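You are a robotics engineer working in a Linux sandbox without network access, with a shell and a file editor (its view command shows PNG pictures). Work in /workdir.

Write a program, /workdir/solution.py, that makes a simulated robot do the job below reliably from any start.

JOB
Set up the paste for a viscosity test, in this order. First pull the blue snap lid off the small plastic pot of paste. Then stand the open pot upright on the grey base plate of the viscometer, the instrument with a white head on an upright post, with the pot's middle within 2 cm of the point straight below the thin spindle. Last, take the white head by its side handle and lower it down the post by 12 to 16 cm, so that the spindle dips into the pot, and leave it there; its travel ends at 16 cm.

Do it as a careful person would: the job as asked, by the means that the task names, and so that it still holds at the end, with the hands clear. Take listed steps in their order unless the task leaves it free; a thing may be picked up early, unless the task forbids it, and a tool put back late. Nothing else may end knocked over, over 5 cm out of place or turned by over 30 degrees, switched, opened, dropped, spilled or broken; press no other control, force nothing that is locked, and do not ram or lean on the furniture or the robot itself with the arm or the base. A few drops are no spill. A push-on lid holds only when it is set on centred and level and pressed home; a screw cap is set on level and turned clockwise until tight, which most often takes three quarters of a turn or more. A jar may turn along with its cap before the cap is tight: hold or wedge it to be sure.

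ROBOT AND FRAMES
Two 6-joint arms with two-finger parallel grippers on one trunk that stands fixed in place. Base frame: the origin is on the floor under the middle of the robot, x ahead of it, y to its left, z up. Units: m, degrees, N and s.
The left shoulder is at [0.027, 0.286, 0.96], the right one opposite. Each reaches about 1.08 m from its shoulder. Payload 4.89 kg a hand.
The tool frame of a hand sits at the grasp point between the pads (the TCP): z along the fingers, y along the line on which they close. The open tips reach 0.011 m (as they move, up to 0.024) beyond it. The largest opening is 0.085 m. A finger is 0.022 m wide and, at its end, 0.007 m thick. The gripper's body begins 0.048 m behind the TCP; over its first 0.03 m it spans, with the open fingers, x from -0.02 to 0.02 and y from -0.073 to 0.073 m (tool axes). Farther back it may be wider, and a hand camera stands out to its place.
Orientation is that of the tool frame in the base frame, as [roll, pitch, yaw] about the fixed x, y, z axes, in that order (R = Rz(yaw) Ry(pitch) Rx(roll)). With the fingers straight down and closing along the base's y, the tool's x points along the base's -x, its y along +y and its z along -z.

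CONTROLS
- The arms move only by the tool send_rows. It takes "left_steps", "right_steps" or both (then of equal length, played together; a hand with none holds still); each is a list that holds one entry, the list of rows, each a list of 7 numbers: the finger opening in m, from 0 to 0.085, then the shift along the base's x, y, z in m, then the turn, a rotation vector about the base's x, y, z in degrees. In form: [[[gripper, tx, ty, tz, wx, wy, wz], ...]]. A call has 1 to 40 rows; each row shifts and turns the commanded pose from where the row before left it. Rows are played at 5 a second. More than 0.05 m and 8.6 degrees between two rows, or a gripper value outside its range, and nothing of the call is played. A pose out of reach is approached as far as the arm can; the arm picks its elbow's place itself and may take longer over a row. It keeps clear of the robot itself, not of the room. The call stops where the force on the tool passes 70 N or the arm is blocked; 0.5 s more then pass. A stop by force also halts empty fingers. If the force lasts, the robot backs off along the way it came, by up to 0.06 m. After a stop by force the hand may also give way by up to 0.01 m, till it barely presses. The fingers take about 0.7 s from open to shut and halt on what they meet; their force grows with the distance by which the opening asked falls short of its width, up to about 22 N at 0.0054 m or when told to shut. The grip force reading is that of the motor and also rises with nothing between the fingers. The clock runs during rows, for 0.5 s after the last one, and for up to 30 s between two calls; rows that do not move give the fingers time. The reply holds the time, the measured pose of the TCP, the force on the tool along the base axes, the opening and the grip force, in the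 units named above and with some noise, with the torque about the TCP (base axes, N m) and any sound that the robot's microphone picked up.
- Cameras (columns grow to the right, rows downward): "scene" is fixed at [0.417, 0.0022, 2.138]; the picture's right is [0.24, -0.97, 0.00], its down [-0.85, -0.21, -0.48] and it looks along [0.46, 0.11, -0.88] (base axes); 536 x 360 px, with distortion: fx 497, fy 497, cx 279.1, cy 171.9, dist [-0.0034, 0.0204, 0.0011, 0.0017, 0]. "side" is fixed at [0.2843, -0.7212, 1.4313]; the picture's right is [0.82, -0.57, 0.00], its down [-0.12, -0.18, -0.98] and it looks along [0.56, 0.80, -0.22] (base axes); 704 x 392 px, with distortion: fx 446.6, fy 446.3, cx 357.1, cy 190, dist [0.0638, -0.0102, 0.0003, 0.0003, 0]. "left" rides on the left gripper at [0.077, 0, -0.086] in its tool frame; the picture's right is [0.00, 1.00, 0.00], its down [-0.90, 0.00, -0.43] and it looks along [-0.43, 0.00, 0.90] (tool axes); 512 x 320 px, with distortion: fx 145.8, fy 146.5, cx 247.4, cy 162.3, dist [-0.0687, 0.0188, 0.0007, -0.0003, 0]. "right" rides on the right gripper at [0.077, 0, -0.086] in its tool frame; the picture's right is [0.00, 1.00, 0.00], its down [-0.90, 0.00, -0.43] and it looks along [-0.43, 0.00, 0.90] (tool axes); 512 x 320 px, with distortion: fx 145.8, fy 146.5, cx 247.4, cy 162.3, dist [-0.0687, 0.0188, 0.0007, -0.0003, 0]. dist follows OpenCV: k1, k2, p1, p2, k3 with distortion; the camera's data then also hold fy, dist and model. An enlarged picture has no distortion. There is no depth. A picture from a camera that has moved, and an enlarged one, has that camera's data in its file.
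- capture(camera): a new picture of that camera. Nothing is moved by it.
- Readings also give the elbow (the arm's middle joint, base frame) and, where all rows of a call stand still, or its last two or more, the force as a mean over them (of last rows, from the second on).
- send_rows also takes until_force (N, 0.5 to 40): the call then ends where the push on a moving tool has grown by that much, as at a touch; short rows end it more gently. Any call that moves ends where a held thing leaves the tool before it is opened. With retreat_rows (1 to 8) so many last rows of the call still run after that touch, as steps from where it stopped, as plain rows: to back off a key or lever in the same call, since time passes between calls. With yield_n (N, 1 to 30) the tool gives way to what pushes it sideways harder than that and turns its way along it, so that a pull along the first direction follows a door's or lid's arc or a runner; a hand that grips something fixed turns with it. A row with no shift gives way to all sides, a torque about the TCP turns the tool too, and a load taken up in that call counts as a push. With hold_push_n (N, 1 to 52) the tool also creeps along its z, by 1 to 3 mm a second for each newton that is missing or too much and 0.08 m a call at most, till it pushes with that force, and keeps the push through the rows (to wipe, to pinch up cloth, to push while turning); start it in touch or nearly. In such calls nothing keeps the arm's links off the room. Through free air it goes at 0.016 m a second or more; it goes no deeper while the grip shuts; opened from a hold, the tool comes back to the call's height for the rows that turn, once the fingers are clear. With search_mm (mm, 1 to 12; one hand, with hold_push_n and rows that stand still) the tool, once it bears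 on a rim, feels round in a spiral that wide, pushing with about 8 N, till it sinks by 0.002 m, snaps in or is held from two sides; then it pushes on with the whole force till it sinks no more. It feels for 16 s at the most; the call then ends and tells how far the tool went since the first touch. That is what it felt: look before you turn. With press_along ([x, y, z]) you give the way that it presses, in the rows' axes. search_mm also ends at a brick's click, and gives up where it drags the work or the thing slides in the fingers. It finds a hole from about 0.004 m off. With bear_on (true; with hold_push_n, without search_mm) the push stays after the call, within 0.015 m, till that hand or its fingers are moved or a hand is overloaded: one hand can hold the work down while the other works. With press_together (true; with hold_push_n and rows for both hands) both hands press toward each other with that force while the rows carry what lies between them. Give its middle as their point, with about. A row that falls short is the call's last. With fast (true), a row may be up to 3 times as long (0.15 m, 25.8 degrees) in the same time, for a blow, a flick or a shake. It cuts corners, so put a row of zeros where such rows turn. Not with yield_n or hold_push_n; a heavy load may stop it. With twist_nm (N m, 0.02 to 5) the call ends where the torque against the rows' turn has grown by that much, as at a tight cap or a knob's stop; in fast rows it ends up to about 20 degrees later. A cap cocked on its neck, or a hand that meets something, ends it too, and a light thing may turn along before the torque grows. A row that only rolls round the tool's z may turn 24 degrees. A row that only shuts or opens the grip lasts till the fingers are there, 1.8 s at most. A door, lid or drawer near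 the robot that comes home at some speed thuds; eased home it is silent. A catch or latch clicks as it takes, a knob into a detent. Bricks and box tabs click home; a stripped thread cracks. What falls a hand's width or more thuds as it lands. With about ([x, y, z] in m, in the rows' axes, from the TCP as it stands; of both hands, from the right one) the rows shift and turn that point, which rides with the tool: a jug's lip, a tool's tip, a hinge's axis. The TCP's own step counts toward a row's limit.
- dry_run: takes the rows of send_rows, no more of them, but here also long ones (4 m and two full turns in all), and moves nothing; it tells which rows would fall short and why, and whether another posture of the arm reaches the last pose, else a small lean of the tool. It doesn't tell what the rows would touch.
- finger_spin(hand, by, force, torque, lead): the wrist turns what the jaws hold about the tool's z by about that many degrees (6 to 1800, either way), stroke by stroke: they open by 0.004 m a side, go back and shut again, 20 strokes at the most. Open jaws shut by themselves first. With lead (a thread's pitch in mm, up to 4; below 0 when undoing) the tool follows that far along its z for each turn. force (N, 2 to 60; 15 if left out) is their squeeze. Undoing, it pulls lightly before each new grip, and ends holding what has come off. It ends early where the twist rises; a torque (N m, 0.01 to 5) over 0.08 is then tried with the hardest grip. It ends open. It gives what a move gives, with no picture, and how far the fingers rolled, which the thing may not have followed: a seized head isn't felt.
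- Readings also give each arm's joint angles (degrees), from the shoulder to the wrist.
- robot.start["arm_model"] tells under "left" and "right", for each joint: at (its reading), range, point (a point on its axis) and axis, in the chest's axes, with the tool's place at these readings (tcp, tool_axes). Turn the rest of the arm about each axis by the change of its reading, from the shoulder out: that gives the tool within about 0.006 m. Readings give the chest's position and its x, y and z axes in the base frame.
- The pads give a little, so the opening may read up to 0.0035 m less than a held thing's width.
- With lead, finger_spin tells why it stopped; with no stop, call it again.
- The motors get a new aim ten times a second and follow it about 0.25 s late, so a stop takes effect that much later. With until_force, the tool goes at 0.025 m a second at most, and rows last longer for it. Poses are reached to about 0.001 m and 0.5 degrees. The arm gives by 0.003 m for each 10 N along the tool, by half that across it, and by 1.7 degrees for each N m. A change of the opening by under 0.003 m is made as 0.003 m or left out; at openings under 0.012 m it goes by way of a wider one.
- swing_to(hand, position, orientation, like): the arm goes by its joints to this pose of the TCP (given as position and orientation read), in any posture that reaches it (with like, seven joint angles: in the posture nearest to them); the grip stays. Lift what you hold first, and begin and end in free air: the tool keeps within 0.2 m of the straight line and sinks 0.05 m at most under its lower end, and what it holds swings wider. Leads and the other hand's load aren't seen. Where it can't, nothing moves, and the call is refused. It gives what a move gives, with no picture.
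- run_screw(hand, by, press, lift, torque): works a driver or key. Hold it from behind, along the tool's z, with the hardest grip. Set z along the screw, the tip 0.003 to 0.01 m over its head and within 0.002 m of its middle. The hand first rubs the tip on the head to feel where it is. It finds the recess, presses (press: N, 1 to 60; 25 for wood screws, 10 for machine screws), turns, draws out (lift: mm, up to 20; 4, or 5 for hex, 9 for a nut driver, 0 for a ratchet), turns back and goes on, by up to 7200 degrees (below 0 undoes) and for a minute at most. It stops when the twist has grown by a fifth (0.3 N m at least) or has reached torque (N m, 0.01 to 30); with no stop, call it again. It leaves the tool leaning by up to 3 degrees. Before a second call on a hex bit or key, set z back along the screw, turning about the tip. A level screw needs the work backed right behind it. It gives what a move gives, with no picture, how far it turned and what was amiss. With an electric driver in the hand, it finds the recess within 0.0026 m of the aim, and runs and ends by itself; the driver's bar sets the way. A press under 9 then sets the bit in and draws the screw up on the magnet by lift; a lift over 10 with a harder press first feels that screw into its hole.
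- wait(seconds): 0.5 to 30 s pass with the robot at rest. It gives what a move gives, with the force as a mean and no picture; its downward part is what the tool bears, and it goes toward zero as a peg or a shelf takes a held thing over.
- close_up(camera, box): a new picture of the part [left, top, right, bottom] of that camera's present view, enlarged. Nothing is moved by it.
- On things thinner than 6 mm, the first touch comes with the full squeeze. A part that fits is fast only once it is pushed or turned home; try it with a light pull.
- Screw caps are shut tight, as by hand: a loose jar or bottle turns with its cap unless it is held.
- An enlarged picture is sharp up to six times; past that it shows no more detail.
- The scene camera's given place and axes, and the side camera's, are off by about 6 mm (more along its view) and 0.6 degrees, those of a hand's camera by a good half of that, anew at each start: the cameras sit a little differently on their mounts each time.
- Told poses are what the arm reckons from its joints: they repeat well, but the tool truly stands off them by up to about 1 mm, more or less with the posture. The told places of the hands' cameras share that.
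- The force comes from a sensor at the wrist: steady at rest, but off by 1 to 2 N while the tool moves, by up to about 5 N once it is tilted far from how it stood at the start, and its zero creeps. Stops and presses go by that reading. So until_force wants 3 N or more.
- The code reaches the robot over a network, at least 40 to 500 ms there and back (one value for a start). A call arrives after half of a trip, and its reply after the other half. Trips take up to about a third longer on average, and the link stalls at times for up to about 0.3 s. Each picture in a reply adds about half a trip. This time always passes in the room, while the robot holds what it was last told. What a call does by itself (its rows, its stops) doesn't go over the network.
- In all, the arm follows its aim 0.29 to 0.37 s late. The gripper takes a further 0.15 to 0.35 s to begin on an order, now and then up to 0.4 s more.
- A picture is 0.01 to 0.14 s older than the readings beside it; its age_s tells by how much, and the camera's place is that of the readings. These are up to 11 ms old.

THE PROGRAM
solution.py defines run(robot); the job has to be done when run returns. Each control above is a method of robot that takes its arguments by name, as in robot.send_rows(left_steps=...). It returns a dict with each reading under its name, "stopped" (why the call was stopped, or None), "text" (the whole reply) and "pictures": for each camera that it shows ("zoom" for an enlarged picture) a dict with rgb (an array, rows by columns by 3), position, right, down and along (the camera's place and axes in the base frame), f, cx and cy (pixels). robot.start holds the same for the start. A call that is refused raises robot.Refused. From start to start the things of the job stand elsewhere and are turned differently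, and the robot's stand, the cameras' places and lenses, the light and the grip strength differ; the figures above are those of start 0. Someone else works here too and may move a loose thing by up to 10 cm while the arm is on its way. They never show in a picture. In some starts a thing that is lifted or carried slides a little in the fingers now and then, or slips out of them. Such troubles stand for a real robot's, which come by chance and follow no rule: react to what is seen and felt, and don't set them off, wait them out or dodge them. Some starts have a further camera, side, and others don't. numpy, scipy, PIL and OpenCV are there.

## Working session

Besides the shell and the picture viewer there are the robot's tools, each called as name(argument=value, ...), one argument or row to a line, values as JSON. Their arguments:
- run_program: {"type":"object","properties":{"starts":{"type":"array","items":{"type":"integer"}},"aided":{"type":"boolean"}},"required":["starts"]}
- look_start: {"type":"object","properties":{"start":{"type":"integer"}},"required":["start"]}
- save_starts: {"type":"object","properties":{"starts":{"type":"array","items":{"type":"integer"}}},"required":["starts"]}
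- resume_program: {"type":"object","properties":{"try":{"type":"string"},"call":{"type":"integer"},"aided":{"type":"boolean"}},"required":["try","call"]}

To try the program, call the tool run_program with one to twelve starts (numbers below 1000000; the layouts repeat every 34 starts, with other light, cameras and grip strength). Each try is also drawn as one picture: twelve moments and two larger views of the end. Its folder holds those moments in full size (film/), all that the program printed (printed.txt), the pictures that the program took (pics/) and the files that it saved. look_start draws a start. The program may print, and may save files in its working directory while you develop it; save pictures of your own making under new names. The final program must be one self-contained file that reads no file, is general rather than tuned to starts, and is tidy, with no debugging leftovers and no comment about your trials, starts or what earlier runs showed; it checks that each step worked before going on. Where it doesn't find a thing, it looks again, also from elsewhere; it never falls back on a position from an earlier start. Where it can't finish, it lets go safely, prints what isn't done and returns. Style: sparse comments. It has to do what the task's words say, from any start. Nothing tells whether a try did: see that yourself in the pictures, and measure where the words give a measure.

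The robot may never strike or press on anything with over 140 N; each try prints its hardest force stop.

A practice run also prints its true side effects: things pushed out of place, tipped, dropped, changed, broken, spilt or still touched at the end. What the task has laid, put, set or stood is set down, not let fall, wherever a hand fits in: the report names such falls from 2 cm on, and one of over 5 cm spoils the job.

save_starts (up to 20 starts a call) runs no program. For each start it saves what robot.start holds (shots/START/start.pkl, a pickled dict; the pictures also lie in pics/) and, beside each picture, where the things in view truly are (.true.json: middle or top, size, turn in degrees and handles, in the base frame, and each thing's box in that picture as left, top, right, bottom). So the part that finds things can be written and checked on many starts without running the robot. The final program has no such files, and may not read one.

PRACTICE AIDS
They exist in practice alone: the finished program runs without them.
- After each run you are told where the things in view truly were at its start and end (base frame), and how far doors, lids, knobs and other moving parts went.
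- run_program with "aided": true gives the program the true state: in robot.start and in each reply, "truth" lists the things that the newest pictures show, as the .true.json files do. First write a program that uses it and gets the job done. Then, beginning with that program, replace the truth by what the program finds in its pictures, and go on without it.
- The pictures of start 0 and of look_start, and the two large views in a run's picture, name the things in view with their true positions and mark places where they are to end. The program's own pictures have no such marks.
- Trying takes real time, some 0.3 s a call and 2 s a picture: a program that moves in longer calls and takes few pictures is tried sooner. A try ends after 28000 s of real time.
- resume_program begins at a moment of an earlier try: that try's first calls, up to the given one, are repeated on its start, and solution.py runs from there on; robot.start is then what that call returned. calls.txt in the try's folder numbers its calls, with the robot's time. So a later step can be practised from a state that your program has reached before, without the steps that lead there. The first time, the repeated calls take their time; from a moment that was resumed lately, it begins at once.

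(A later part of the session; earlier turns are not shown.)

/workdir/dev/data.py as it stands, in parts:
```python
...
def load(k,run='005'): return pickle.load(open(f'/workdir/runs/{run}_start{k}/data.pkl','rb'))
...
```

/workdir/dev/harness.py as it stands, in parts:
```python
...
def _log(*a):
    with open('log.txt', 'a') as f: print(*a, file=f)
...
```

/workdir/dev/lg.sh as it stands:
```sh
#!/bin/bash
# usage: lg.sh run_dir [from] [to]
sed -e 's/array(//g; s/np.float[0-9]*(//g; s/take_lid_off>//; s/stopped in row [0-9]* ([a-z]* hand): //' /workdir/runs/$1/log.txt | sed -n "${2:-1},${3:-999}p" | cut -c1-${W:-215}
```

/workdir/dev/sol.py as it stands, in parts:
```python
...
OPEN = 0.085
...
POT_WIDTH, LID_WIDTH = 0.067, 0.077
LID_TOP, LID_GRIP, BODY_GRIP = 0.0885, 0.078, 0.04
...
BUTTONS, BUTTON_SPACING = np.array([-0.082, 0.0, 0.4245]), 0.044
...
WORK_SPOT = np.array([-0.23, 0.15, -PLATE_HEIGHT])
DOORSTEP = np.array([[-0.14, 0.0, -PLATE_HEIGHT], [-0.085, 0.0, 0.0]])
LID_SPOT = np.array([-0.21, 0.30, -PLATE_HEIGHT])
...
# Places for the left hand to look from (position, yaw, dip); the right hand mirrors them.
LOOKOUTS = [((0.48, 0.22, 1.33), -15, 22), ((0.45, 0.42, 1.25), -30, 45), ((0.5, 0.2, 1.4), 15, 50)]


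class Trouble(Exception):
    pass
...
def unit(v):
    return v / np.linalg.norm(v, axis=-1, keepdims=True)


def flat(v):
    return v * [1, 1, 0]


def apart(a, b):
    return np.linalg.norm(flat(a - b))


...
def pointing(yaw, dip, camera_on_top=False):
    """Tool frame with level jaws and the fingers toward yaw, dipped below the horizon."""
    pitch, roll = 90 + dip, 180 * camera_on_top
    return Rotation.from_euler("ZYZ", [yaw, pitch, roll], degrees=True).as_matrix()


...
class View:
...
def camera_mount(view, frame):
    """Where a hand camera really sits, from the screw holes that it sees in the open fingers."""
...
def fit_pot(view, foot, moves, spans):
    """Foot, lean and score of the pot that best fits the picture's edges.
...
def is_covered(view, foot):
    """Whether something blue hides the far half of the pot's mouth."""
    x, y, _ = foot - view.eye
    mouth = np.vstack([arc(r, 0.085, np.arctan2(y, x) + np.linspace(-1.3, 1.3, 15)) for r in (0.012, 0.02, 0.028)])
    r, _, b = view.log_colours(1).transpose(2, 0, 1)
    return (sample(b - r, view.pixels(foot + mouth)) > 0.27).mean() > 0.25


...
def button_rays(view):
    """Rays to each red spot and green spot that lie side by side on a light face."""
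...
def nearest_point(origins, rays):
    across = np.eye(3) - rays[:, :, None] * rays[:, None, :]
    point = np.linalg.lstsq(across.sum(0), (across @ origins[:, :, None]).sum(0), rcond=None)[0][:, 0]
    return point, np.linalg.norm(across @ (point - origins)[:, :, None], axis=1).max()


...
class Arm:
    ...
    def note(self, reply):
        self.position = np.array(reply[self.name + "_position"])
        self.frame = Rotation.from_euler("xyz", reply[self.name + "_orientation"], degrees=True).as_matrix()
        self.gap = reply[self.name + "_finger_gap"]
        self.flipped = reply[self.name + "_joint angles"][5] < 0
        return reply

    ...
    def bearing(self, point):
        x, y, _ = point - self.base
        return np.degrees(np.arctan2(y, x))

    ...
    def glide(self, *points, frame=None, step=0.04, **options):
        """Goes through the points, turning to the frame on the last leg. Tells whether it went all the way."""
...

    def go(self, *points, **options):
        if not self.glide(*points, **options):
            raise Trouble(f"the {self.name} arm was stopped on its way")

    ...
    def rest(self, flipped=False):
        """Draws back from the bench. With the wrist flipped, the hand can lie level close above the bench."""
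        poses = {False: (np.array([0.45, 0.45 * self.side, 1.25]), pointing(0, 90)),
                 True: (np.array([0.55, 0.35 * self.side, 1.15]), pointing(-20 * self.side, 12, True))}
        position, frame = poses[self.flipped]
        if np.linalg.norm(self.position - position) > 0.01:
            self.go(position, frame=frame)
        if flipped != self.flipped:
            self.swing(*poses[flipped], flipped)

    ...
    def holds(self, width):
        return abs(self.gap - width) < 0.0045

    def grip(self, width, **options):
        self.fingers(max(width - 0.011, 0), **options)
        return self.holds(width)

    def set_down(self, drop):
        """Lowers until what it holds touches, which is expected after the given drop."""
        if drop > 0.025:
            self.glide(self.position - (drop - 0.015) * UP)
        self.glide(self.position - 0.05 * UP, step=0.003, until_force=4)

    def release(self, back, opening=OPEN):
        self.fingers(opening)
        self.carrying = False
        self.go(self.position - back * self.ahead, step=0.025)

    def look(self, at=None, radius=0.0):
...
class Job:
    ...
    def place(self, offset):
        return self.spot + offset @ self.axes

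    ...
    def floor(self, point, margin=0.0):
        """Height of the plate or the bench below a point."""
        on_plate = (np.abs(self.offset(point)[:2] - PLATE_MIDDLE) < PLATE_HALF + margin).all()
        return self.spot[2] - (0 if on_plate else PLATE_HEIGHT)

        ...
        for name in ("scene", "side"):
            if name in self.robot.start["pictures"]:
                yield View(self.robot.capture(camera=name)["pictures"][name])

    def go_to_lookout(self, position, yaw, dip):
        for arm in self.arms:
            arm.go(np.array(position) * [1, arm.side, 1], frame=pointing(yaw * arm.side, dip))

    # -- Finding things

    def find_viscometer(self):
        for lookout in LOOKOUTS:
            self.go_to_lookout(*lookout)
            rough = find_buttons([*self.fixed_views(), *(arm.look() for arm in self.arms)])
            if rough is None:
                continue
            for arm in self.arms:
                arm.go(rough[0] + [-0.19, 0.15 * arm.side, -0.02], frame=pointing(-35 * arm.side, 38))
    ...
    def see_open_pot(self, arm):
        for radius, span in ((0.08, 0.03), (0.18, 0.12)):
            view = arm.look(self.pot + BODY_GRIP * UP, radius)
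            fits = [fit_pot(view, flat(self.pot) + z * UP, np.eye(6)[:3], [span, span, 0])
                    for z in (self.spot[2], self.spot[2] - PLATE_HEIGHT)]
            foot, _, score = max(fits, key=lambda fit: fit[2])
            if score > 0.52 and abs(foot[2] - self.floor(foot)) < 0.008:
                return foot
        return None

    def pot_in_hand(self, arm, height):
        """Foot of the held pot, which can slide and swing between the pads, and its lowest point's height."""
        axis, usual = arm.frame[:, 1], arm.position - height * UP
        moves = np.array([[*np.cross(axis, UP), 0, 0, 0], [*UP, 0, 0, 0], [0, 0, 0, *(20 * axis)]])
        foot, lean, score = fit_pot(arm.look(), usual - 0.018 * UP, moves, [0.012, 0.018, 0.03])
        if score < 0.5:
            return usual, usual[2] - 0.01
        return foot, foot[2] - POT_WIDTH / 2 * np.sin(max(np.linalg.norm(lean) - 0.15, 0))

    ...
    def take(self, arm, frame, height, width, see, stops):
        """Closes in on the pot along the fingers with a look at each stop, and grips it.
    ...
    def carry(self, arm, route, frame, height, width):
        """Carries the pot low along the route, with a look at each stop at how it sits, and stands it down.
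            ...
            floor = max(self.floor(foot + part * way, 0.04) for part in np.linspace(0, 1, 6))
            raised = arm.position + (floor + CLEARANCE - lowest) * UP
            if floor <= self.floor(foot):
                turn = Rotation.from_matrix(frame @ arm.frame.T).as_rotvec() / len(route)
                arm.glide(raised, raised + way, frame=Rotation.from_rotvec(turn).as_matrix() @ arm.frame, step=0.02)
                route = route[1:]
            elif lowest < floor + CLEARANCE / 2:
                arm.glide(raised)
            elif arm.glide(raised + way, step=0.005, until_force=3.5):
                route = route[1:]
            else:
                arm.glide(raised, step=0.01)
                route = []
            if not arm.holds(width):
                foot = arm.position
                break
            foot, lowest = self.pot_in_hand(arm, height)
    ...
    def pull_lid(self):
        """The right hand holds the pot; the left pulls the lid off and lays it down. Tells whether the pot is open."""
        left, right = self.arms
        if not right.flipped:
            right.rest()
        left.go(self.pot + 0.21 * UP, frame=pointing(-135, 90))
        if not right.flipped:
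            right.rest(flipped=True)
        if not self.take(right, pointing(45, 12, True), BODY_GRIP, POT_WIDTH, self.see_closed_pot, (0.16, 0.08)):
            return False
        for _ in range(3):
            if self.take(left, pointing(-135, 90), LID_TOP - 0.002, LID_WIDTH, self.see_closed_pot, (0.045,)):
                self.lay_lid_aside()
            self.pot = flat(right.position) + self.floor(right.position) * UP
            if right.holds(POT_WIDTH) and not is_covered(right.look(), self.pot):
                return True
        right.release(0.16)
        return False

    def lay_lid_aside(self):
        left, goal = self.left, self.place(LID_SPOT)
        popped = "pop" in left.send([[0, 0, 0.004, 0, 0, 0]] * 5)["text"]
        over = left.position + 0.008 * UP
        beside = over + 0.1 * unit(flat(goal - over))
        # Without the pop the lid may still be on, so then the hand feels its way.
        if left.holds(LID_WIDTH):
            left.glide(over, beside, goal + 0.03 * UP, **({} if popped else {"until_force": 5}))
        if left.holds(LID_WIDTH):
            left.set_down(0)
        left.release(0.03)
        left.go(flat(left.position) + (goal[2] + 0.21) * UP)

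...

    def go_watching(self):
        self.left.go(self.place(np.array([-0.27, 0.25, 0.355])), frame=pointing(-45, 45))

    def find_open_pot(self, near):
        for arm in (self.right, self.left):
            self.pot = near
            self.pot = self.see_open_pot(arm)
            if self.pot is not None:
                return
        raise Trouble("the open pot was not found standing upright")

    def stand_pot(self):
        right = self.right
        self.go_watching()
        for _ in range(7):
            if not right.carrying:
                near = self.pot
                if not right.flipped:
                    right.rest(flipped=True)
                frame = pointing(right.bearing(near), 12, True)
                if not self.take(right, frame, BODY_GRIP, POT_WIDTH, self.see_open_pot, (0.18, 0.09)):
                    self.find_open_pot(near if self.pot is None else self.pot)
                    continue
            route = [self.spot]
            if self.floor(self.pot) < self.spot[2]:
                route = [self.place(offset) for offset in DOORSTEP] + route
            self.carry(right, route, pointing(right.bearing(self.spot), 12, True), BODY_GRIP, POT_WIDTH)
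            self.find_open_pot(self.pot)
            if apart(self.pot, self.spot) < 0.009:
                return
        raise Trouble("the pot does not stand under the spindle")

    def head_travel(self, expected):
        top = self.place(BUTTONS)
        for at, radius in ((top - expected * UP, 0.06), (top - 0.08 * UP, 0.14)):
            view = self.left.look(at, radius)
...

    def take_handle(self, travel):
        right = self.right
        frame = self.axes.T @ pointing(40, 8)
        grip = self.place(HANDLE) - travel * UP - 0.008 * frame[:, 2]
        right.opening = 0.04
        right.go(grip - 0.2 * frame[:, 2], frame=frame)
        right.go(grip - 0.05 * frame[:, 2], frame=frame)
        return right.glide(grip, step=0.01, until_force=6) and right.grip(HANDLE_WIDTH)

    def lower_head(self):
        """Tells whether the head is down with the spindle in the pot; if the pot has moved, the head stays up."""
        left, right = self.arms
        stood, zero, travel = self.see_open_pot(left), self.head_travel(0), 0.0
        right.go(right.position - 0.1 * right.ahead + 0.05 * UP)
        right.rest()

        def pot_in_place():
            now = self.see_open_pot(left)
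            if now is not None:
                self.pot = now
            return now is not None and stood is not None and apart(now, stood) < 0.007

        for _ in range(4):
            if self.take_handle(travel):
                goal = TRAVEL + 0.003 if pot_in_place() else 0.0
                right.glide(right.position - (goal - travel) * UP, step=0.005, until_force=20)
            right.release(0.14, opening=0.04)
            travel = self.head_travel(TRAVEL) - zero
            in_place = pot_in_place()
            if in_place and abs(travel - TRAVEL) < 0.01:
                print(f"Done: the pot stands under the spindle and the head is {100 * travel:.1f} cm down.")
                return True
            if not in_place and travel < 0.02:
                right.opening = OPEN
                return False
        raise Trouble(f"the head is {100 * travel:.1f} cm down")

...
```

```bash
cd /workdir; python dev/ev.py 010; W=190 dev/lg.sh 010_start69 | sed -n '/^4[3-9] /,/^80 /p'
```

```text
010_start54 78 
010_start55 76 
010_start58 75 
010_start59 79 
010_start60 76 
010_start61 76 
010_start62 75 
010_start66 72 
010_start69 93 46:slider-14 48:slider-39 50:slider-39 56:moved[-0.024  0.058  0.   ]
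010_start71 76 
43 t80.4 pull_lid>lay_lid_aside l [0.7409, 0.2991, 1.04] F [-0.2, 0.0, 0.0] g 0.0851 cup=[0.722, 0.149, 0.873]/0 lid=[0.74, 0.297, 0.835]/0  
44 pull_lid>look capture right cup=[0.722, 0.149, 0.873]/0 lid=[0.74, 0.297, 0.835]/0
45 t84.5 stand_pot>go_watching l [0.6812, 0.2503, 1.2017] F [1.3, -1.0, -2.1] g 0.0851 cup=[0.722, 0.149, 0.873]/0 lid=[0.74, 0.297, 0.835]/0  
46 t87.7 stand_pot>carry r [0.8096, -0.0004, 0.8878] F [1.4, 0.6, 0.9] g 0.068 cup=[0.809, 0.0, 0.873]/0 lid=[0.74, 0.297, 0.835]/0  
47 carry>pot_in_hand>look capture right cup=[0.809, 0.0, 0.873]/0 lid=[0.74, 0.297, 0.835]/0
       fit_pot -> ([0.811 , 0.0007, 0.8338]), [ 0.0124, -0.0157,  0.0001]), 0.7026683901724599))
48 t89.5 stand_pot>carry r [0.8096, -0.0003, 0.9136] F [1.1, 0.0, 0.1] g 0.0684 cup=[0.81, 0.0, 0.874]/0 lid=[0.74, 0.297, 0.835]/0  
49 carry>pot_in_hand>look capture right cup=[0.81, 0.0, 0.874]/0 lid=[0.74, 0.297, 0.835]/0
       fit_pot -> ([0.8104, 0.0003, 0.8366]), [-0.,  0., -0.]), 0.6309396821237419))
50 t91.1 stand_pot>carry>set_down r [0.8099, 0.0001, 0.9126] F [1.2, -0.2, 1.7] g 0.0684 cup=[0.81, 0.0, 0.873]/0 lid=[0.74, 0.297, 0.835]/0 STOP the force on the tool changed by as much as 
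51 t93.2 carry>release>fingers r [0.8098, 0.0001, 0.9126] F [0.9, -0.2, 0.5] g 0.0851 cup=[0.809, 0.0, 0.873]/0 lid=[0.74, 0.297, 0.835]/0  
52 t95.4 stand_pot>carry>release r [0.7251, -0.067, 0.9351] F [1.2, 0.1, 1.3] g 0.0851 cup=[0.809, 0.0, 0.873]/0 lid=[0.74, 0.297, 0.835]/0  
53 find_open_pot>see_open_pot>look close_up right cup=[0.809, 0.0, 0.873]/0 lid=[0.74, 0.297, 0.835]/0
       fit_pot -> ([ 0.7974, -0.0147,  0.8438]), [0., 0., 0.]), 0.39378304183816065))
       fit_pot -> ([ 0.8104, -0.0007,  0.8338]), [0., 0., 0.]), 0.803072891108674))
54 t97.3 stand_pot>take r [0.6571, -0.0874, 0.9113] F [1.5, 0.3, 0.9] g 0.0851 cup=[0.809, 0.0, 0.873]/0 lid=[0.74, 0.297, 0.835]/0  
55 take>see_open_pot>look close_up right cup=[0.809, 0.0, 0.873]/0 lid=[0.74, 0.297, 0.835]/0
       fit_pot -> ([ 0.7864, -0.0187,  0.8438]), [0., 0., 0.]), 0.41428697180260426))
       fit_pot -> ([ 0.8124, -0.0007,  0.8338]), [0., 0., 0.]), 0.7080854892439435))
56 t99.5 stand_pot>take r [0.7348, -0.0432, 0.8922] F [1.2, -0.3, 1.1] g 0.0851 cup=[0.785, 0.058, 0.873]/0 lid=[0.74, 0.297, 0.835]/0  
57 take>see_open_pot>look close_up right cup=[0.785, 0.058, 0.873]/0 lid=[0.74, 0.297, 0.835]/0
       fit_pot -> ([0.7794, 0.0273, 0.8438]), [0., 0., 0.]), 0.1689679400763045))
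       fit_pot -> ([ 0.8014, -0.0167,  0.8258]), [0., 0., 0.]), 0.2590573059765104))
58 take>see_open_pot>look close_up right cup=[0.785, 0.058, 0.873]/0 lid=[0.74, 0.297, 0.835]/0
       fit_pot -> ([0.7674, 0.0243, 0.8458]), [0., 0., 0.]), 0.43891889089816033))
       fit_pot -> ([0.7904, 0.0603, 0.8318]), [0., 0., 0.]), 0.6419264244027141))
59 t102.6 stand_pot>take r [0.6578, -0.0862, 0.9107] F [1.8, 0.3, 1.1] g 0.0851 cup=[0.785, 0.058, 0.873]/0 lid=[0.74, 0.297, 0.835]/0  
60 find_open_pot>see_open_pot>look close_up right cup=[0.785, 0.058, 0.873]/0 lid=[0.74, 0.297, 0.835]/0
       fit_pot -> ([0.7674, 0.0343, 0.8428]), [0., 0., 0.]), 0.4061117780449933))
       fit_pot -> ([0.7894, 0.0623, 0.8328]), [0., 0., 0.]), 0.5623165209034816))
61 t104.5 stand_pot>take r [0.6427, -0.0344, 0.9107] F [1.8, -0.6, 1.1] g 0.0851 cup=[0.785, 0.058, 0.873]/0 lid=[0.74, 0.297, 0.835]/0  
62 take>see_open_pot>look close_up right cup=[0.785, 0.058, 0.873]/0 lid=[0.74, 0.297, 0.835]/0
       fit_pot -> ([0.7654, 0.0403, 0.8428]), [0., 0., 0.]), 0.40868408834379705))
       fit_pot -> ([0.7854, 0.0573, 0.8338]), [0., 0., 0.]), 0.7761799727985008))
63 t106.7 stand_pot>take r [0.7121, 0.0085, 0.8924] F [0.4, 0.0, 1.2] g 0.0851 cup=[0.785, 0.058, 0.873]/0 lid=[0.74, 0.297, 0.835]/0  
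64 take>see_open_pot>look close_up right cup=[0.785, 0.058, 0.873]/0 lid=[0.74, 0.297, 0.835]/0
       fit_pot -> ([0.7614, 0.0333, 0.8458]), [0., 0., 0.]), 0.3469728679665))
       fit_pot -> ([0.7854, 0.0573, 0.8338]), [0., 0., 0.]), 0.8304560916046342))
65 t111.8 stand_pot>take r [0.7852, 0.0567, 0.8736] F [0.9, -0.3, 1.1] g 0.0851 cup=[0.785, 0.058, 0.873]/0 lid=[0.74, 0.297, 0.835]/0  
66 t113.9 take>grip>fingers r [0.7852, 0.0566, 0.8737] F [0.9, -0.2, 1.5] g 0.0677 cup=[0.786, 0.057, 0.873]/0 lid=[0.74, 0.297, 0.835]/0  
67 t116.1 stand_pot>carry r [0.8099, -0.0011, 0.8838] F [1.1, 0.7, 0.1] g 0.0677 cup=[0.811, -0.001, 0.883]/0 lid=[0.74, 0.297, 0.835]/0  
68 carry>pot_in_hand>look capture right cup=[0.811, -0.001, 0.883]/0 lid=[0.74, 0.297, 0.835]/0
       fit_pot -> ([0.8123, 0.0003, 0.8438]), [ 0.0102, -0.0172, -0.    ]), 0.7409059113941747))
69 t117.9 stand_pot>carry r [0.81, -0.0012, 0.8992] F [1.2, 0.1, -0.7] g 0.0677 cup=[0.811, -0.001, 0.898]/0 lid=[0.74, 0.297, 0.835]/0  
70 carry>pot_in_hand>look capture right cup=[0.811, -0.001, 0.898]/0 lid=[0.74, 0.297, 0.835]/0
       fit_pot -> ([0.8124, 0.0002, 0.8592]), [ 0.0102, -0.0172, -0.    ]), 0.7362106278868801))
71 t121.7 stand_pot>carry r [0.8631, -0.0024, 0.9005] F [0.6, 0.3, 0.2] g 0.0677 cup=[0.864, -0.002, 0.899]/0 lid=[0.74, 0.297, 0.835]/0  
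72 carry>pot_in_hand>look capture right cup=[0.864, -0.002, 0.899]/0 lid=[0.74, 0.297, 0.835]/0
       fit_pot -> ([ 0.8671, -0.0001,  0.8605]), [ 0.0204, -0.0344, -0.    ]), 0.7119286432024018))
73 t124.4 stand_pot>carry r [0.9458, -0.0042, 0.8997] F [1.2, 0.2, -0.4] g 0.0677 cup=[0.947, -0.004, 0.899]/0 lid=[0.74, 0.297, 0.835]/0  
74 carry>pot_in_hand>look capture right cup=[0.947, -0.004, 0.899]/0 lid=[0.74, 0.297, 0.835]/0
       fit_pot -> ([ 0.9467, -0.0038,  0.8597]), [-0.,  0.,  0.]), 0.6870674150762842))
75 t126.6 stand_pot>carry>set_down r [0.9458, -0.004, 0.8898] F [1.4, 0.3, 2.3] g 0.0677 cup=[0.947, -0.004, 0.889]/0 lid=[0.74, 0.297, 0.835]/0 STOP the force on the tool changed by as much
76 t128.6 carry>release>fingers r [0.9458, -0.004, 0.8898] F [1.1, 0.2, 1.3] g 0.0851 cup=[0.947, -0.004, 0.889]/0 lid=[0.74, 0.297, 0.835]/0  
77 t130.8 stand_pot>carry>release r [0.8487, -0.0507, 0.9127] F [2.1, 0.1, 0.9] g 0.0851 cup=[0.947, -0.004, 0.889]/0 lid=[0.74, 0.297, 0.835]/0  
78 find_open_pot>see_open_pot>look close_up right cup=[0.947, -0.004, 0.889]/0 lid=[0.74, 0.297, 0.835]/0
       fit_pot -> ([ 0.9487, -0.0048,  0.8498]), [0., 0., 0.]), 0.6484671993745429))
       fit_pot -> ([0.9627, 0.0002, 0.8338]), [0., 0., 0.]), 0.30018350329355403))
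79 lower_head>see_open_pot>look close_up left cup=[0.947, -0.004, 0.889]/0 lid=[0.74, 0.297, 0.835]/0
       fit_pot -> ([ 0.9467, -0.0048,  0.8458]), [0., 0., 0.]), 0.736920251200106))
       fit_pot -> ([ 0.9607, -0.0158,  0.8328]), [0., 0., 0.]), 0.4873634086887327))
80 lower_head>head_travel>look close_up left cup=[0.947, -0.004, 0.889]/0 lid=[0.74, 0.297, 0.835]/0
```

```bash
cd /workdir && cat > dev/t_open.py <<'EOF'
import sys, glob, pickle, time, numpy as np
sys.path.insert(0,'dev')
import sol
from multiprocessing import Pool
from scipy.spatial.transform import Rotation
np.set_printoptions(precision=0, suppress=True, linewidth=200)
UP=sol.UP
def views(d,tag):
    D=pickle.load(open(d+'/data.pkl','rb'))
    st={e['cam']:e for e in D if e['tag']=='start'}
    mounts={}
    for h in ('left','right'):
        fr=Rotation.from_euler('xyz',st[h]['st'][h+'_orientation'],degrees=True).as_matrix()
        mounts[h]=sol.camera_mount(sol.View(st[h]['pic'],np.zeros(3)),fr)
    for e in D:
        if tag not in e['tag']: continue
        h=e['cam']; pos=np.array(e['st'][h+'_position']); fr=Rotation.from_euler('xyz',e['st'][h+'_orientation'],degrees=True).as_matrix()
        yield e,sol.View(e['pic'],pos+fr@mounts[h])
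def one(d):
    rows=[]
    for e,v in views(d,'see_open_pot'):
        true=np.array(e['T']['mixing cup']['centre'])-0.043*UP
        other=true+(0.016 if true[2]<0.838 else -0.016)*UP
        out=[]
        for zs in (0,0.003):
            f,l,s=sol.fit_pot(v,true+[0.004,-0.002,0],np.eye(6)[:3],[0.03,0.03,zs])
            f2,l,s2=sol.fit_pot(v,other+[0.004,-0.002,0],np.eye(6)[:3],[0.03,0.03,zs])
            out.append(f"{1000*(f-true)} s {s:.2f} ({s2:.2f})")
        rows.append(f"{d[5:]} {e['n']} {e['cam'][0]} "+' | '.join(out))
    return rows
if __name__=='__main__':
    with Pool(4) as p: R=sum(p.map(one,sorted(glob.glob('runs/00[89]_*')+glob.glob('runs/01*_*'))),[])
    seen=set()
    for r in R:
        k=(r.split()[0],r.split()[2])
        if k in seen and 'start69' not in r: continue
        seen.add(k); print(r)
EOF
nproc; python dev/t_open.py
```

```text
2
008_start40 53 r [-2. -1.  3.] s 0.77 (0.29) | [-2. -1.  3.] s 0.77 (0.32)
008_start40 54 l [0. 2. 0.] s 0.71 (0.43) | [0. 2. 0.] s 0.71 (0.47)
008_start41 55 r [-3. -2.  1.] s 0.74 (0.33) | [-3. -2.  1.] s 0.74 (0.34)
008_start41 56 l [0. 1. 2.] s 0.75 (0.46) | [0. 1. 2.] s 0.75 (0.48)
008_start42 57 r [-2. -0.  2.] s 0.59 (0.34) | [-2. -0.  2.] s 0.59 (0.38)
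008_start42 71 l [ 0.  4. -1.] s 0.74 (0.52) | [ 0.  4. -1.] s 0.74 (0.53)
008_start43 57 r [-2. -0.  2.] s 0.71 (0.31) | [-2. -0.  2.] s 0.71 (0.31)
008_start43 58 l [-1.  5.  3.] s 0.71 (0.45) | [-1.  5.  3.] s 0.71 (0.46)
008_start44 57 r [-2. -0.  1.] s 0.76 (0.32) | [-2. -0.  1.] s 0.76 (0.31)
008_start44 58 l [-6.  2.  2.] s 0.80 (0.48) | [-6.  2.  2.] s 0.80 (0.50)
008_start45 55 r [-3. -0.  2.] s 0.68 (0.29) | [-3. -0.  2.] s 0.68 (0.33)
008_start45 56 l [-2.  1.  0.] s 0.73 (0.52) | [-2.  1.  0.] s 0.73 (0.56)
008_start46 55 r [-1.  1.  1.] s 0.79 (0.35) | [-1.  1.  1.] s 0.79 (0.32)
008_start46 56 l [-4. -0. -2.] s 0.70 (0.49) | [-9.  6.  3.] s 0.68 (0.57)
008_start47 55 r [-2. -4.  1.] s 0.74 (0.32) | [-2. -4.  1.] s 0.74 (0.30)
008_start47 56 l [-2.  1.  3.] s 0.71 (0.42) | [-2.  1.  3.] s 0.71 (0.43)
009_start42 61 r [-2.  1.  1.] s 0.76 (0.36) | [-2.  1.  1.] s 0.76 (0.34)
009_start42 62 l [ 1.  2. -2.] s 0.76 (0.51) | [ 1.  2. -2.] s 0.76 (0.52)
009_start48 59 r [ 0. -0.  1.] s 0.72 (0.32) | [ 0. -0.  1.] s 0.72 (0.33)
009_start48 60 l [1. 4. 4.] s 0.73 (0.49) | [1. 4. 4.] s 0.73 (0.49)
009_start49 57 r [-2.  2. -1.] s 0.75 (0.37) | [-2.  2. -1.] s 0.75 (0.40)
009_start49 58 l [-1.  1.  1.] s 0.78 (0.46) | [-1.  1.  1.] s 0.78 (0.50)
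009_start50 59 r [-1. -1.  2.] s 0.79 (0.34) | [-1. -1.  2.] s 0.79 (0.36)
009_start50 60 l [-5.  1.  2.] s 0.73 (0.43) | [-5.  1.  2.] s 0.73 (0.45)
009_start51 57 r [-1. -0.  2.] s 0.81 (0.35) | [-1. -0.  2.] s 0.81 (0.29)
009_start51 58 l [0. 5. 1.] s 0.78 (0.50) | [0. 5. 1.] s 0.78 (0.53)
009_start52 59 r [-2. -1.  2.] s 0.75 (0.31) | [-2. -1.  2.] s 0.75 (0.31)
009_start52 60 l [ 1. -1.  2.] s 0.71 (0.43) | [ 1. -1.  2.] s 0.71 (0.45)
010_start54 63 r [-2. -0.  1.] s 0.80 (0.36) | [-2. -0.  1.] s 0.80 (0.34)
010_start54 64 l [-7.  4. -2.] s 0.79 (0.60) | [-7.  4. -2.] s 0.79 (0.63)
010_start55 61 r [-2. -2.  2.] s 0.70 (0.32) | [-2. -2.  2.] s 0.70 (0.38)
010_start55 62 l [-3. -0.  2.] s 0.73 (0.47) | [-3. -0.  2.] s 0.73 (0.49)
010_start58 60 r [ 0. -4.  1.] s 0.77 (0.33) | [ 0. -4.  1.] s 0.77 (0.33)
010_start58 61 l [-1.  1. -4.] s 0.81 (0.56) | [-1.  1. -4.] s 0.81 (0.63)
010_start59 64 r [-2.  1.  1.] s 0.76 (0.33) | [-2.  1.  1.] s 0.76 (0.33)
010_start59 65 l [-2.  1.  1.] s 0.77 (0.52) | [-2.  1.  1.] s 0.77 (0.52)
010_start60 61 r [-2. -1.  2.] s 0.75 (0.33) | [-2. -1.  2.] s 0.75 (0.29)
010_start60 62 l [-4.  3.  0.] s 0.79 (0.51) | [-4.  3.  0.] s 0.79 (0.53)
010_start61 61 r [ 0. -1.  2.] s 0.68 (0.27) | [ 0. -1.  2.] s 0.68 (0.32)
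010_start61 62 l [-4.  2.  1.] s 0.73 (0.50) | [-4.  2.  1.] s 0.73 (0.55)
010_start62 60 r [-2.  1.  1.] s 0.77 (0.29) | [-2.  1.  1.] s 0.77 (0.30)
010_start62 61 l [-3.  2.  2.] s 0.79 (0.49) | [-3.  2.  2.] s 0.79 (0.50)
010_start66 57 r [-2. -1.  1.] s 0.72 (0.32) | [-2. -1.  1.] s 0.72 (0.32)
010_start66 58 l [-7.  1.  0.] s 0.77 (0.48) | [-7.  1.  0.] s 0.77 (0.51)
010_start69 53 r [ 1. -0.  4.] s 0.78 (0.40) | [ 0. -1.  5.] s 0.82 (0.58)
010_start69 55 r [ 3. -0.  4.] s 0.69 (0.40) | [ 0. -2.  5.] s 0.81 (0.41)
010_start69 57 r [ 1. -1.  4.] s 0.77 (0.37) | [ 0. -2.  5.] s 0.77 (0.37)
010_start69 58 r [3. 1. 3.] s 0.74 (0.44) | [ 1. -1.  4.] s 0.75 (0.44)
010_start69 60 r [6. 3. 3.] s 0.61 (0.41) | [ 1. -2.  5.] s 0.83 (0.42)
010_start69 62 r [4. 3. 3.] s 0.57 (0.40) | [ 0. -1.  5.] s 0.80 (0.51)
010_start69 64 r [ 1. -0.  3.] s 0.80 (0.35) | [-1. -1.  4.] s 0.83 (0.36)
010_start69 78 r [ 1. -0.  4.] s 0.72 (0.31) | [-1. -1.  5.] s 0.77 (0.35)
010_start69 79 l [-3.  2.  2.] s 0.76 (0.47) | [-3.  2.  2.] s 0.76 (0.50)
010_start69 88 l [-3.  2.  2.] s 0.77 (0.47) | [-3.  2.  2.] s 0.77 (0.49)
010_start69 93 l [-3.  2.  2.] s 0.73 (0.47) | [-3.  2.  2.] s 0.73 (0.48)
010_start71 61 r [-1. -1.  0.] s 0.72 (0.32) | [-1. -1.  0.] s 0.72 (0.36)
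010_start71 62 l [-4.  2.  1.] s 0.79 (0.52) | [-3.  1.  0.] s 0.78 (0.55)
```

```bash
cd /workdir && cp dev/sol.py dev/sol_v2.py && python - <<'EOF'
s=open('dev/sol.py').read()
def rep(a,b):
    global s
    assert s.count(a)==1,(s.count(a),a)
    s=s.replace(a,b)
rep("[-0.085, 0.0, 0.0]])","[-0.065, 0.0, 0.0]])")
rep("step=0.005, until_force=3.5)","step=0.005, until_force=4)")
rep("""((0.5, 0.2, 1.4), 15, 50)]
""","""((0.5, 0.2, 1.4), 15, 50)]
# The same for watching the viscometer, in its own axes.
WATCH_POSTS = [((-0.27, 0.25, 0.355), -45, 45), ((-0.32, 0.13, 0.33), -22, 40)]
""")
rep("""    def go(self, *points, **options):
        if not self.glide(*points, **options):
            raise""","""    def go(self, point, frame=None, step=0.04):
        there = np.linalg.norm(point - self.position) < 0.003 and (frame is None or np.abs(frame - self.frame).max() < 0.02)
        if not there and not self.glide(point, frame=frame, step=step):
            raise""")
rep("""        position, frame = poses[self.flipped]
        if np.linalg.norm(self.position - position) > 0.01:
            self.go(position, frame=frame)
""","""        self.go(*poses[self.flipped])
""")
rep("""            foot, _, score = max(fits, key=lambda fit: fit[2])
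""","""            foot, _, score = fit_pot(view, max(fits, key=lambda fit: fit[2])[0], np.eye(6)[:3], [0.009, 0.009, 0.003])
""")
rep("""    # -- Finding things
""","""    def go_to_post(self, offset, yaw, dip):
        self.left.go(self.place(np.array(offset)), frame=self.axes.T @ pointing(yaw, dip))

    # -- Finding things
""")
rep("""    def go_watching(self):
        self.left.go(self.place(np.array([-0.27, 0.25, 0.355])), frame=pointing(-45, 45))

    def find_open_pot(self, near):
        for arm in (self.right, self.left):
            self.pot = near
            self.pot = self.see_open_pot(arm)
            if self.pot is not None:
                return
        raise Trouble("the open pot was not found standing upright")

""","")
rep("""    def pot_in_hand(self""","""    def watch_open_pot(self):
        for post in WATCH_POSTS:
            self.go_to_post(*post)
            foot = self.see_open_pot(self.left)
            if foot is not None:
                return foot
        return None

    def find_open_pot(self):
        foot = self.see_open_pot(self.right)
        if foot is None:
            foot = self.watch_open_pot()
        if foot is None:
            raise Trouble("the open pot was not found standing upright")
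        return foot

    def head_travel(self, expected):
        top = self.place(BUTTONS)
        for post in WATCH_POSTS:
            self.go_to_post(*post)
            for at, radius in ((top - expected * UP, 0.06), (top - 0.08 * UP, 0.14)):
                view = self.left.look(at, radius)
                for rays in button_rays(view):
                    point, miss = nearest_point(np.array([view.eye, top]), np.array([unit(rays.sum(0)), UP]))
                    if miss < 0.01 and -0.02 < top[2] - point[2] < 0.18:
                        return top[2] - point[2]
        raise Trouble("the head's buttons cannot be seen")

    def pot_in_hand(self""")
a=s.index("    def stand_pot(self"); b=s.index("    def take_handle")
s=s[:a]+'''    def stand_pot(self):
        right = self.right
        for _ in range(8):
            self.go_to_post(*WATCH_POSTS[0])
            if not right.carrying:
                near = self.pot
                if not right.flipped:
                    right.rest(flipped=True)
                frame = pointing(right.bearing(near), 12, True)
                if not self.take(right, frame, BODY_GRIP, POT_WIDTH, self.see_open_pot, (0.18, 0.09)):
                    if self.pot is None:
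                        self.pot = near
                        self.pot = self.find_open_pot()
                    continue
            route = [self.spot]
            if self.floor(self.pot) < self.spot[2]:
                route = [self.place(offset) for offset in DOORSTEP] + route
            self.carry(right, route, pointing(right.bearing(self.spot), 12, True), BODY_GRIP, POT_WIDTH)
            self.pot = self.find_open_pot()
            if apart(self.pot, self.spot) < 0.009:
                return
        raise Trouble("the pot does not stand under the spindle")

'''+s[b:]
rep("stood, zero, travel = self.see_open_pot(left), self.head_travel(0), 0.0","stood, zero, travel = self.watch_open_pot(), self.head_travel(0), 0.0")
rep("""        left, right = self.arms
        stood""","""        right = self.right
        stood""")
rep("now = self.see_open_pot(left)","now = self.watch_open_pot()")
rep("apart(now, stood) < 0.007","apart(now, stood) < 0.01")
rep("""            if self.take(left, pointing(-135, 90), LID_TOP - 0.002, LID_WIDTH, self.see_closed_pot, (0.045,)):
                self.lay_lid_aside()
            self.pot = flat(right.position) + self.floor(right.position) * UP
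            if right.holds(POT_WIDTH) and not is_covered(right.look(), self.pot):
                return True
""","""            taken = self.take(left, pointing(-135, 90), LID_TOP - 0.002, LID_WIDTH, self.see_closed_pot, (0.045,))
            laid_aside = taken and self.lay_lid_aside()
            self.pot = flat(right.position) + self.floor(right.position) * UP
            if not right.holds(POT_WIDTH):
                break
            if laid_aside or not is_covered(right.look(), self.pot):
                return True
""")
rep("""        if left.holds(LID_WIDTH):
            left.set_down(0)
        left.release(0.03)
        left.go(flat(left.position) + (goal[2] + 0.21) * UP)
""","""        arrived = left.holds(LID_WIDTH) and apart(left.position, over) > 0.08
        if left.holds(LID_WIDTH):
            left.set_down(0)
        left.release(0.03)
        left.go(flat(left.position) + (goal[2] + 0.21) * UP)
        return arrived
""")
rep("""    def lay_lid_aside(self):
""","""    def lay_lid_aside(self):
        \"\"\"Tells whether the lid stayed in the fingers till it was away from the pot.\"\"\"
""")
open('dev/sol.py','w').write(s)
EOF
awk 'length>120{print FILENAME": "FNR}' dev/sol.py; python -c "import sys;sys.path.insert(0,'dev');import sol"; grep -n "right.gap\|\.note(" dev/sol.py
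```

```text
dev/sol.py: 301
239:        self.note(robot.start)
283:            reply = self.note(self.robot.send_rows(**{self.name + "_steps": [rows[i:i + 40]]}, **options))
308:        self.note(self.robot.swing_to(hand=self.name, position=position.tolist(), orientation=angles.tolist(),
```

```bash
cd /workdir && python - <<'EOF'
s=open('dev/sol.py').read()
def rep(a,b):
    global s
    assert s.count(a)==1,(s.count(a),a)
    s=s.replace(a,b)
rep("""            if not right.holds(POT_WIDTH):
                break""","""            if not right.grip(POT_WIDTH):
                break""")
rep("""        there = np.linalg.norm(point - self.position) < 0.003 and (frame is None or np.abs(frame - self.frame).max() < 0.02)
        if not there and not self.glide(point, frame=frame, step=step):
""","""        if np.linalg.norm(point - self.position) < 0.003 and (frame is None or np.abs(frame - self.frame).max() < 0.02):
            return
        if not self.glide(point, frame=frame, step=step):
""")
open('dev/sol.py','w').write(s)
EOF
cat > dev/hook_lid.py <<'EOF'

# test hook: the lid leaves the fingers at some point of its way, chosen by the start's hand pose
_send = Arm.send
_state = {'done': False}
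def _hooked(self, rows, **options):
    caller = [f.f_code.co_name for f in (_sys._getframe(1), _sys._getframe(2))]
    if not _state['done'] and caller == ['glide', 'lay_lid_aside']:
        _state['done'] = True
        k = _CUT(self.robot.start)
        _log('   HOOK cut at row', k, 'of', len(rows))
        part = [[self.opening if i < k else OPEN, *map(float, r)] for i, r in enumerate([np.zeros(6)] * 3 * (k == 0) + list(rows))]
        part += [[self.opening] + [0.0] * 6] * 5
        return self.note(self.robot.send_rows(left_steps=[part]))
    return _send(self, rows, **options)
Arm.send = _hooked
EOF
cat dev/sol.py dev/harness.py dev/hook_lid.py > solution.py; cat >> solution.py <<'EOF'
def _CUT(start):
    return int(round(start['left_position'][0] * 1e4)) % 3
EOF
python - <<'EOF'
import pickle
for k in range(12):
    s=pickle.load(open(f'/workdir/shots/{k}/start.pkl','rb')); print(k,int(round(s['left_position'][0]*1e4))%3,end='; ')
EOF
```

```text
0 1; 1 2; 2 0; 3 1; 4 0; 5 2; 6 1; 7 0; 8 2; 9 1; 10 0; 11 1; 
```

run_program(
  starts=[4,9,1],
  aided=true,
)

```text
start 4: the program ran to its end; ended at 163 s after 83 calls; force stops 0; side effects: none; picture: runs/011_start4/film.png
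truly, at the start (base frame, m): mixing cup middle [0.687, 0.149, 0.873], turned -63.0 degrees; viscometer base top [0.95, -0.05, 0.846], turned -90.0 degrees; viscometer head middle [0.969, -0.051, 1.282], slid to 0.0 (shut 0.0, open 0.16)
truly, at the end (base frame, m): mixing cup middle [0.95, -0.05, 0.889], turned -87.0 degrees; viscometer base top [0.95, -0.05, 0.846], turned -90.0 degrees; viscometer head middle [0.969, -0.051, 1.134], slid to 0.1479 (shut 0.0, open 0.16); viscometer start button middle [0.868, -0.072, 1.123], slid to -0.0 (shut 0.0, open 0.003); viscometer power button middle [0.868, -0.028, 1.123], slid to -0.0 (shut 0.0, open 0.003); viscometer spindle middle [0.95, -0.05, 0.909], turned to 0.0 degrees (shut 0.0, open 360.0); viscometer speed dial middle [1.08, -0.11, 0.857], turned to 0.0 degrees (shut 0.0, open 160.0); lid middle [0.738, 0.227, 0.835], turned -63.0 degrees; viscometer cord middle [1.148, -0.287, 0.838]
truly, parts that move: viscometer head slides from 0 (shut) to 160 (open) mm: 0 at the start, 0 to 147.9 on the way, 147.9 at the end; viscometer start button slides from 0 (shut) to 3 (open) mm: -0 at the start, -0 to -0 on the way, -0 at the end; viscometer power button slides from 0 (shut) to 3 (open) mm: -0 at the start, -0 to -0 on the way, -0 at the end; viscometer spindle turns from 0 (shut) to 360 (open) degrees: 0 at the start, 0 to 0 on the way, 0 at the end; third electrical bench drawer slides from 0 (shut) to 360 (open) mm: 0 at the start, 0 to 0 on the way, 0 at the end; viscometer speed dial turns from 0 (shut) to 160 (open) degrees: 0 at the start, 0 to 0 on the way, 0 at the end; fourth electrical bench drawer slides from 0 (shut) to 360 (open) mm: 0 at the start, 0 to 0 on the way, 0 at the end
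Done: the pot stands under the spindle and the head is 14.9 cm down.
calls 83 time 162.1

start 9: the program ran to its end; ended at 185 s after 109 calls; force stops 0; side effects: none; picture: runs/011_start9/film.png
truly, at the start (base frame, m): mixing cup middle [0.995, 0.1, 0.873], turned -51.0 degrees; viscometer base top [0.95, -0.05, 0.846], turned -90.0 degrees; viscometer head middle [0.969, -0.051, 1.282], slid to 0.0 (shut 0.0, open 0.16)
truly, at the end (base frame, m): mixing cup middle [0.719, 0.1, 0.873], turned -53.0 degrees; viscometer base top [0.95, -0.05, 0.846], turned -90.0 degrees; viscometer head middle [0.969, -0.051, 1.282], slid to 0.0 (shut 0.0, open 0.16); viscometer start button middle [0.868, -0.072, 1.271], slid to -0.0 (shut 0.0, open 0.003); viscometer power button middle [0.868, -0.028, 1.271], slid to -0.0 (shut 0.0, open 0.003)
truly, parts that move: viscometer head slides from 0 (shut) to 160 (open) mm: 0 at the start, 0 to 0 on the way, 0 at the end; viscometer start button slides from 0 (shut) to 3 (open) mm: -0 at the start, -0 to -0 on the way, -0 at the end; viscometer power button slides from 0 (shut) to 3 (open) mm: -0 at the start, -0 to -0 on the way, -0 at the end; viscometer spindle turns from 0 (shut) to 360 (open) degrees: 0 at the start, 0 to 0 on the way, 0 at the end; viscometer speed dial turns from 0 (shut) to 160 (open) degrees: 0 at the start, 0 to 0 on the way, 0 at the end; third electrical bench drawer slides from 0 (shut) to 360 (open) mm: 0 at the start, 0 to 0 on the way, 0 at the end; fourth electrical bench drawer slides from 0 (shut) to 360 (open) mm: 0 at the start, 0 to 0 on the way, 0 at the end
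Not done: pull the lid off, stand the pot under the spindle, lower the head (no upright pot with a blue lid was found).
calls 109 time 183.4

start 1: the program ran to its end; ended at 156 s after 72 calls; force stops 0; side effects: none; picture: runs/011_start1/film.png
truly, at the start (base frame, m): mixing cup middle [0.646, 0.198, 0.873], turned -4.0 degrees; viscometer base top [0.95, 0.0, 0.846], turned -90.0 degrees; viscometer head middle [0.969, -0.001, 1.282], slid to 0.0 (shut 0.0, open 0.16)
truly, at the end (base frame, m): mixing cup middle [0.949, 0.0, 0.889], turned -24.0 degrees; viscometer base top [0.95, 0.0, 0.846], turned -90.0 degrees; viscometer head middle [0.969, -0.001, 1.135], slid to 0.1474 (shut 0.0, open 0.16); viscometer start button middle [0.868, -0.022, 1.123], slid to -0.0 (shut 0.0, open 0.003); viscometer power button middle [0.868, 0.022, 1.123], slid to -0.0 (shut 0.0, open 0.003); viscometer spindle middle [0.95, 0.0, 0.91], turned to 0.0 degrees (shut 0.0, open 360.0); viscometer speed dial middle [1.08, -0.06, 0.857], turned to 0.0 degrees (shut 0.0, open 160.0); lid middle [0.735, 0.249, 0.835], turned -4.0 degrees; viscometer cord middle [1.148, -0.237, 0.838]
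truly, parts that move: viscometer head slides from 0 (shut) to 160 (open) mm: 0 at the start, 0 to 147.4 on the way, 147.4 at the end; viscometer power button slides from 0 (shut) to 3 (open) mm: -0 at the start, -0 to -0 on the way, -0 at the end; viscometer start button slides from 0 (shut) to 3 (open) mm: -0 at the start, -0 to -0 on the way, -0 at the end; viscometer spindle turns from 0 (shut) to 360 (open) degrees: 0 at the start, 0 to 0 on the way, 0 at the end; third electrical bench drawer slides from 0 (shut) to 360 (open) mm: 0 at the start, 0 to 0 on the way, 0 at the end; viscometer speed dial turns from 0 (shut) to 160 (open) degrees: 0 at the start, 0 to 0 on the way, 0 at the end; fourth electrical bench drawer slides from 0 (shut) to 360 (open) mm: 0 at the start, 0 to 0 on the way, 0 at the end
Done: the pot stands under the spindle and the head is 14.8 cm down.
calls 72 time 154.7
```

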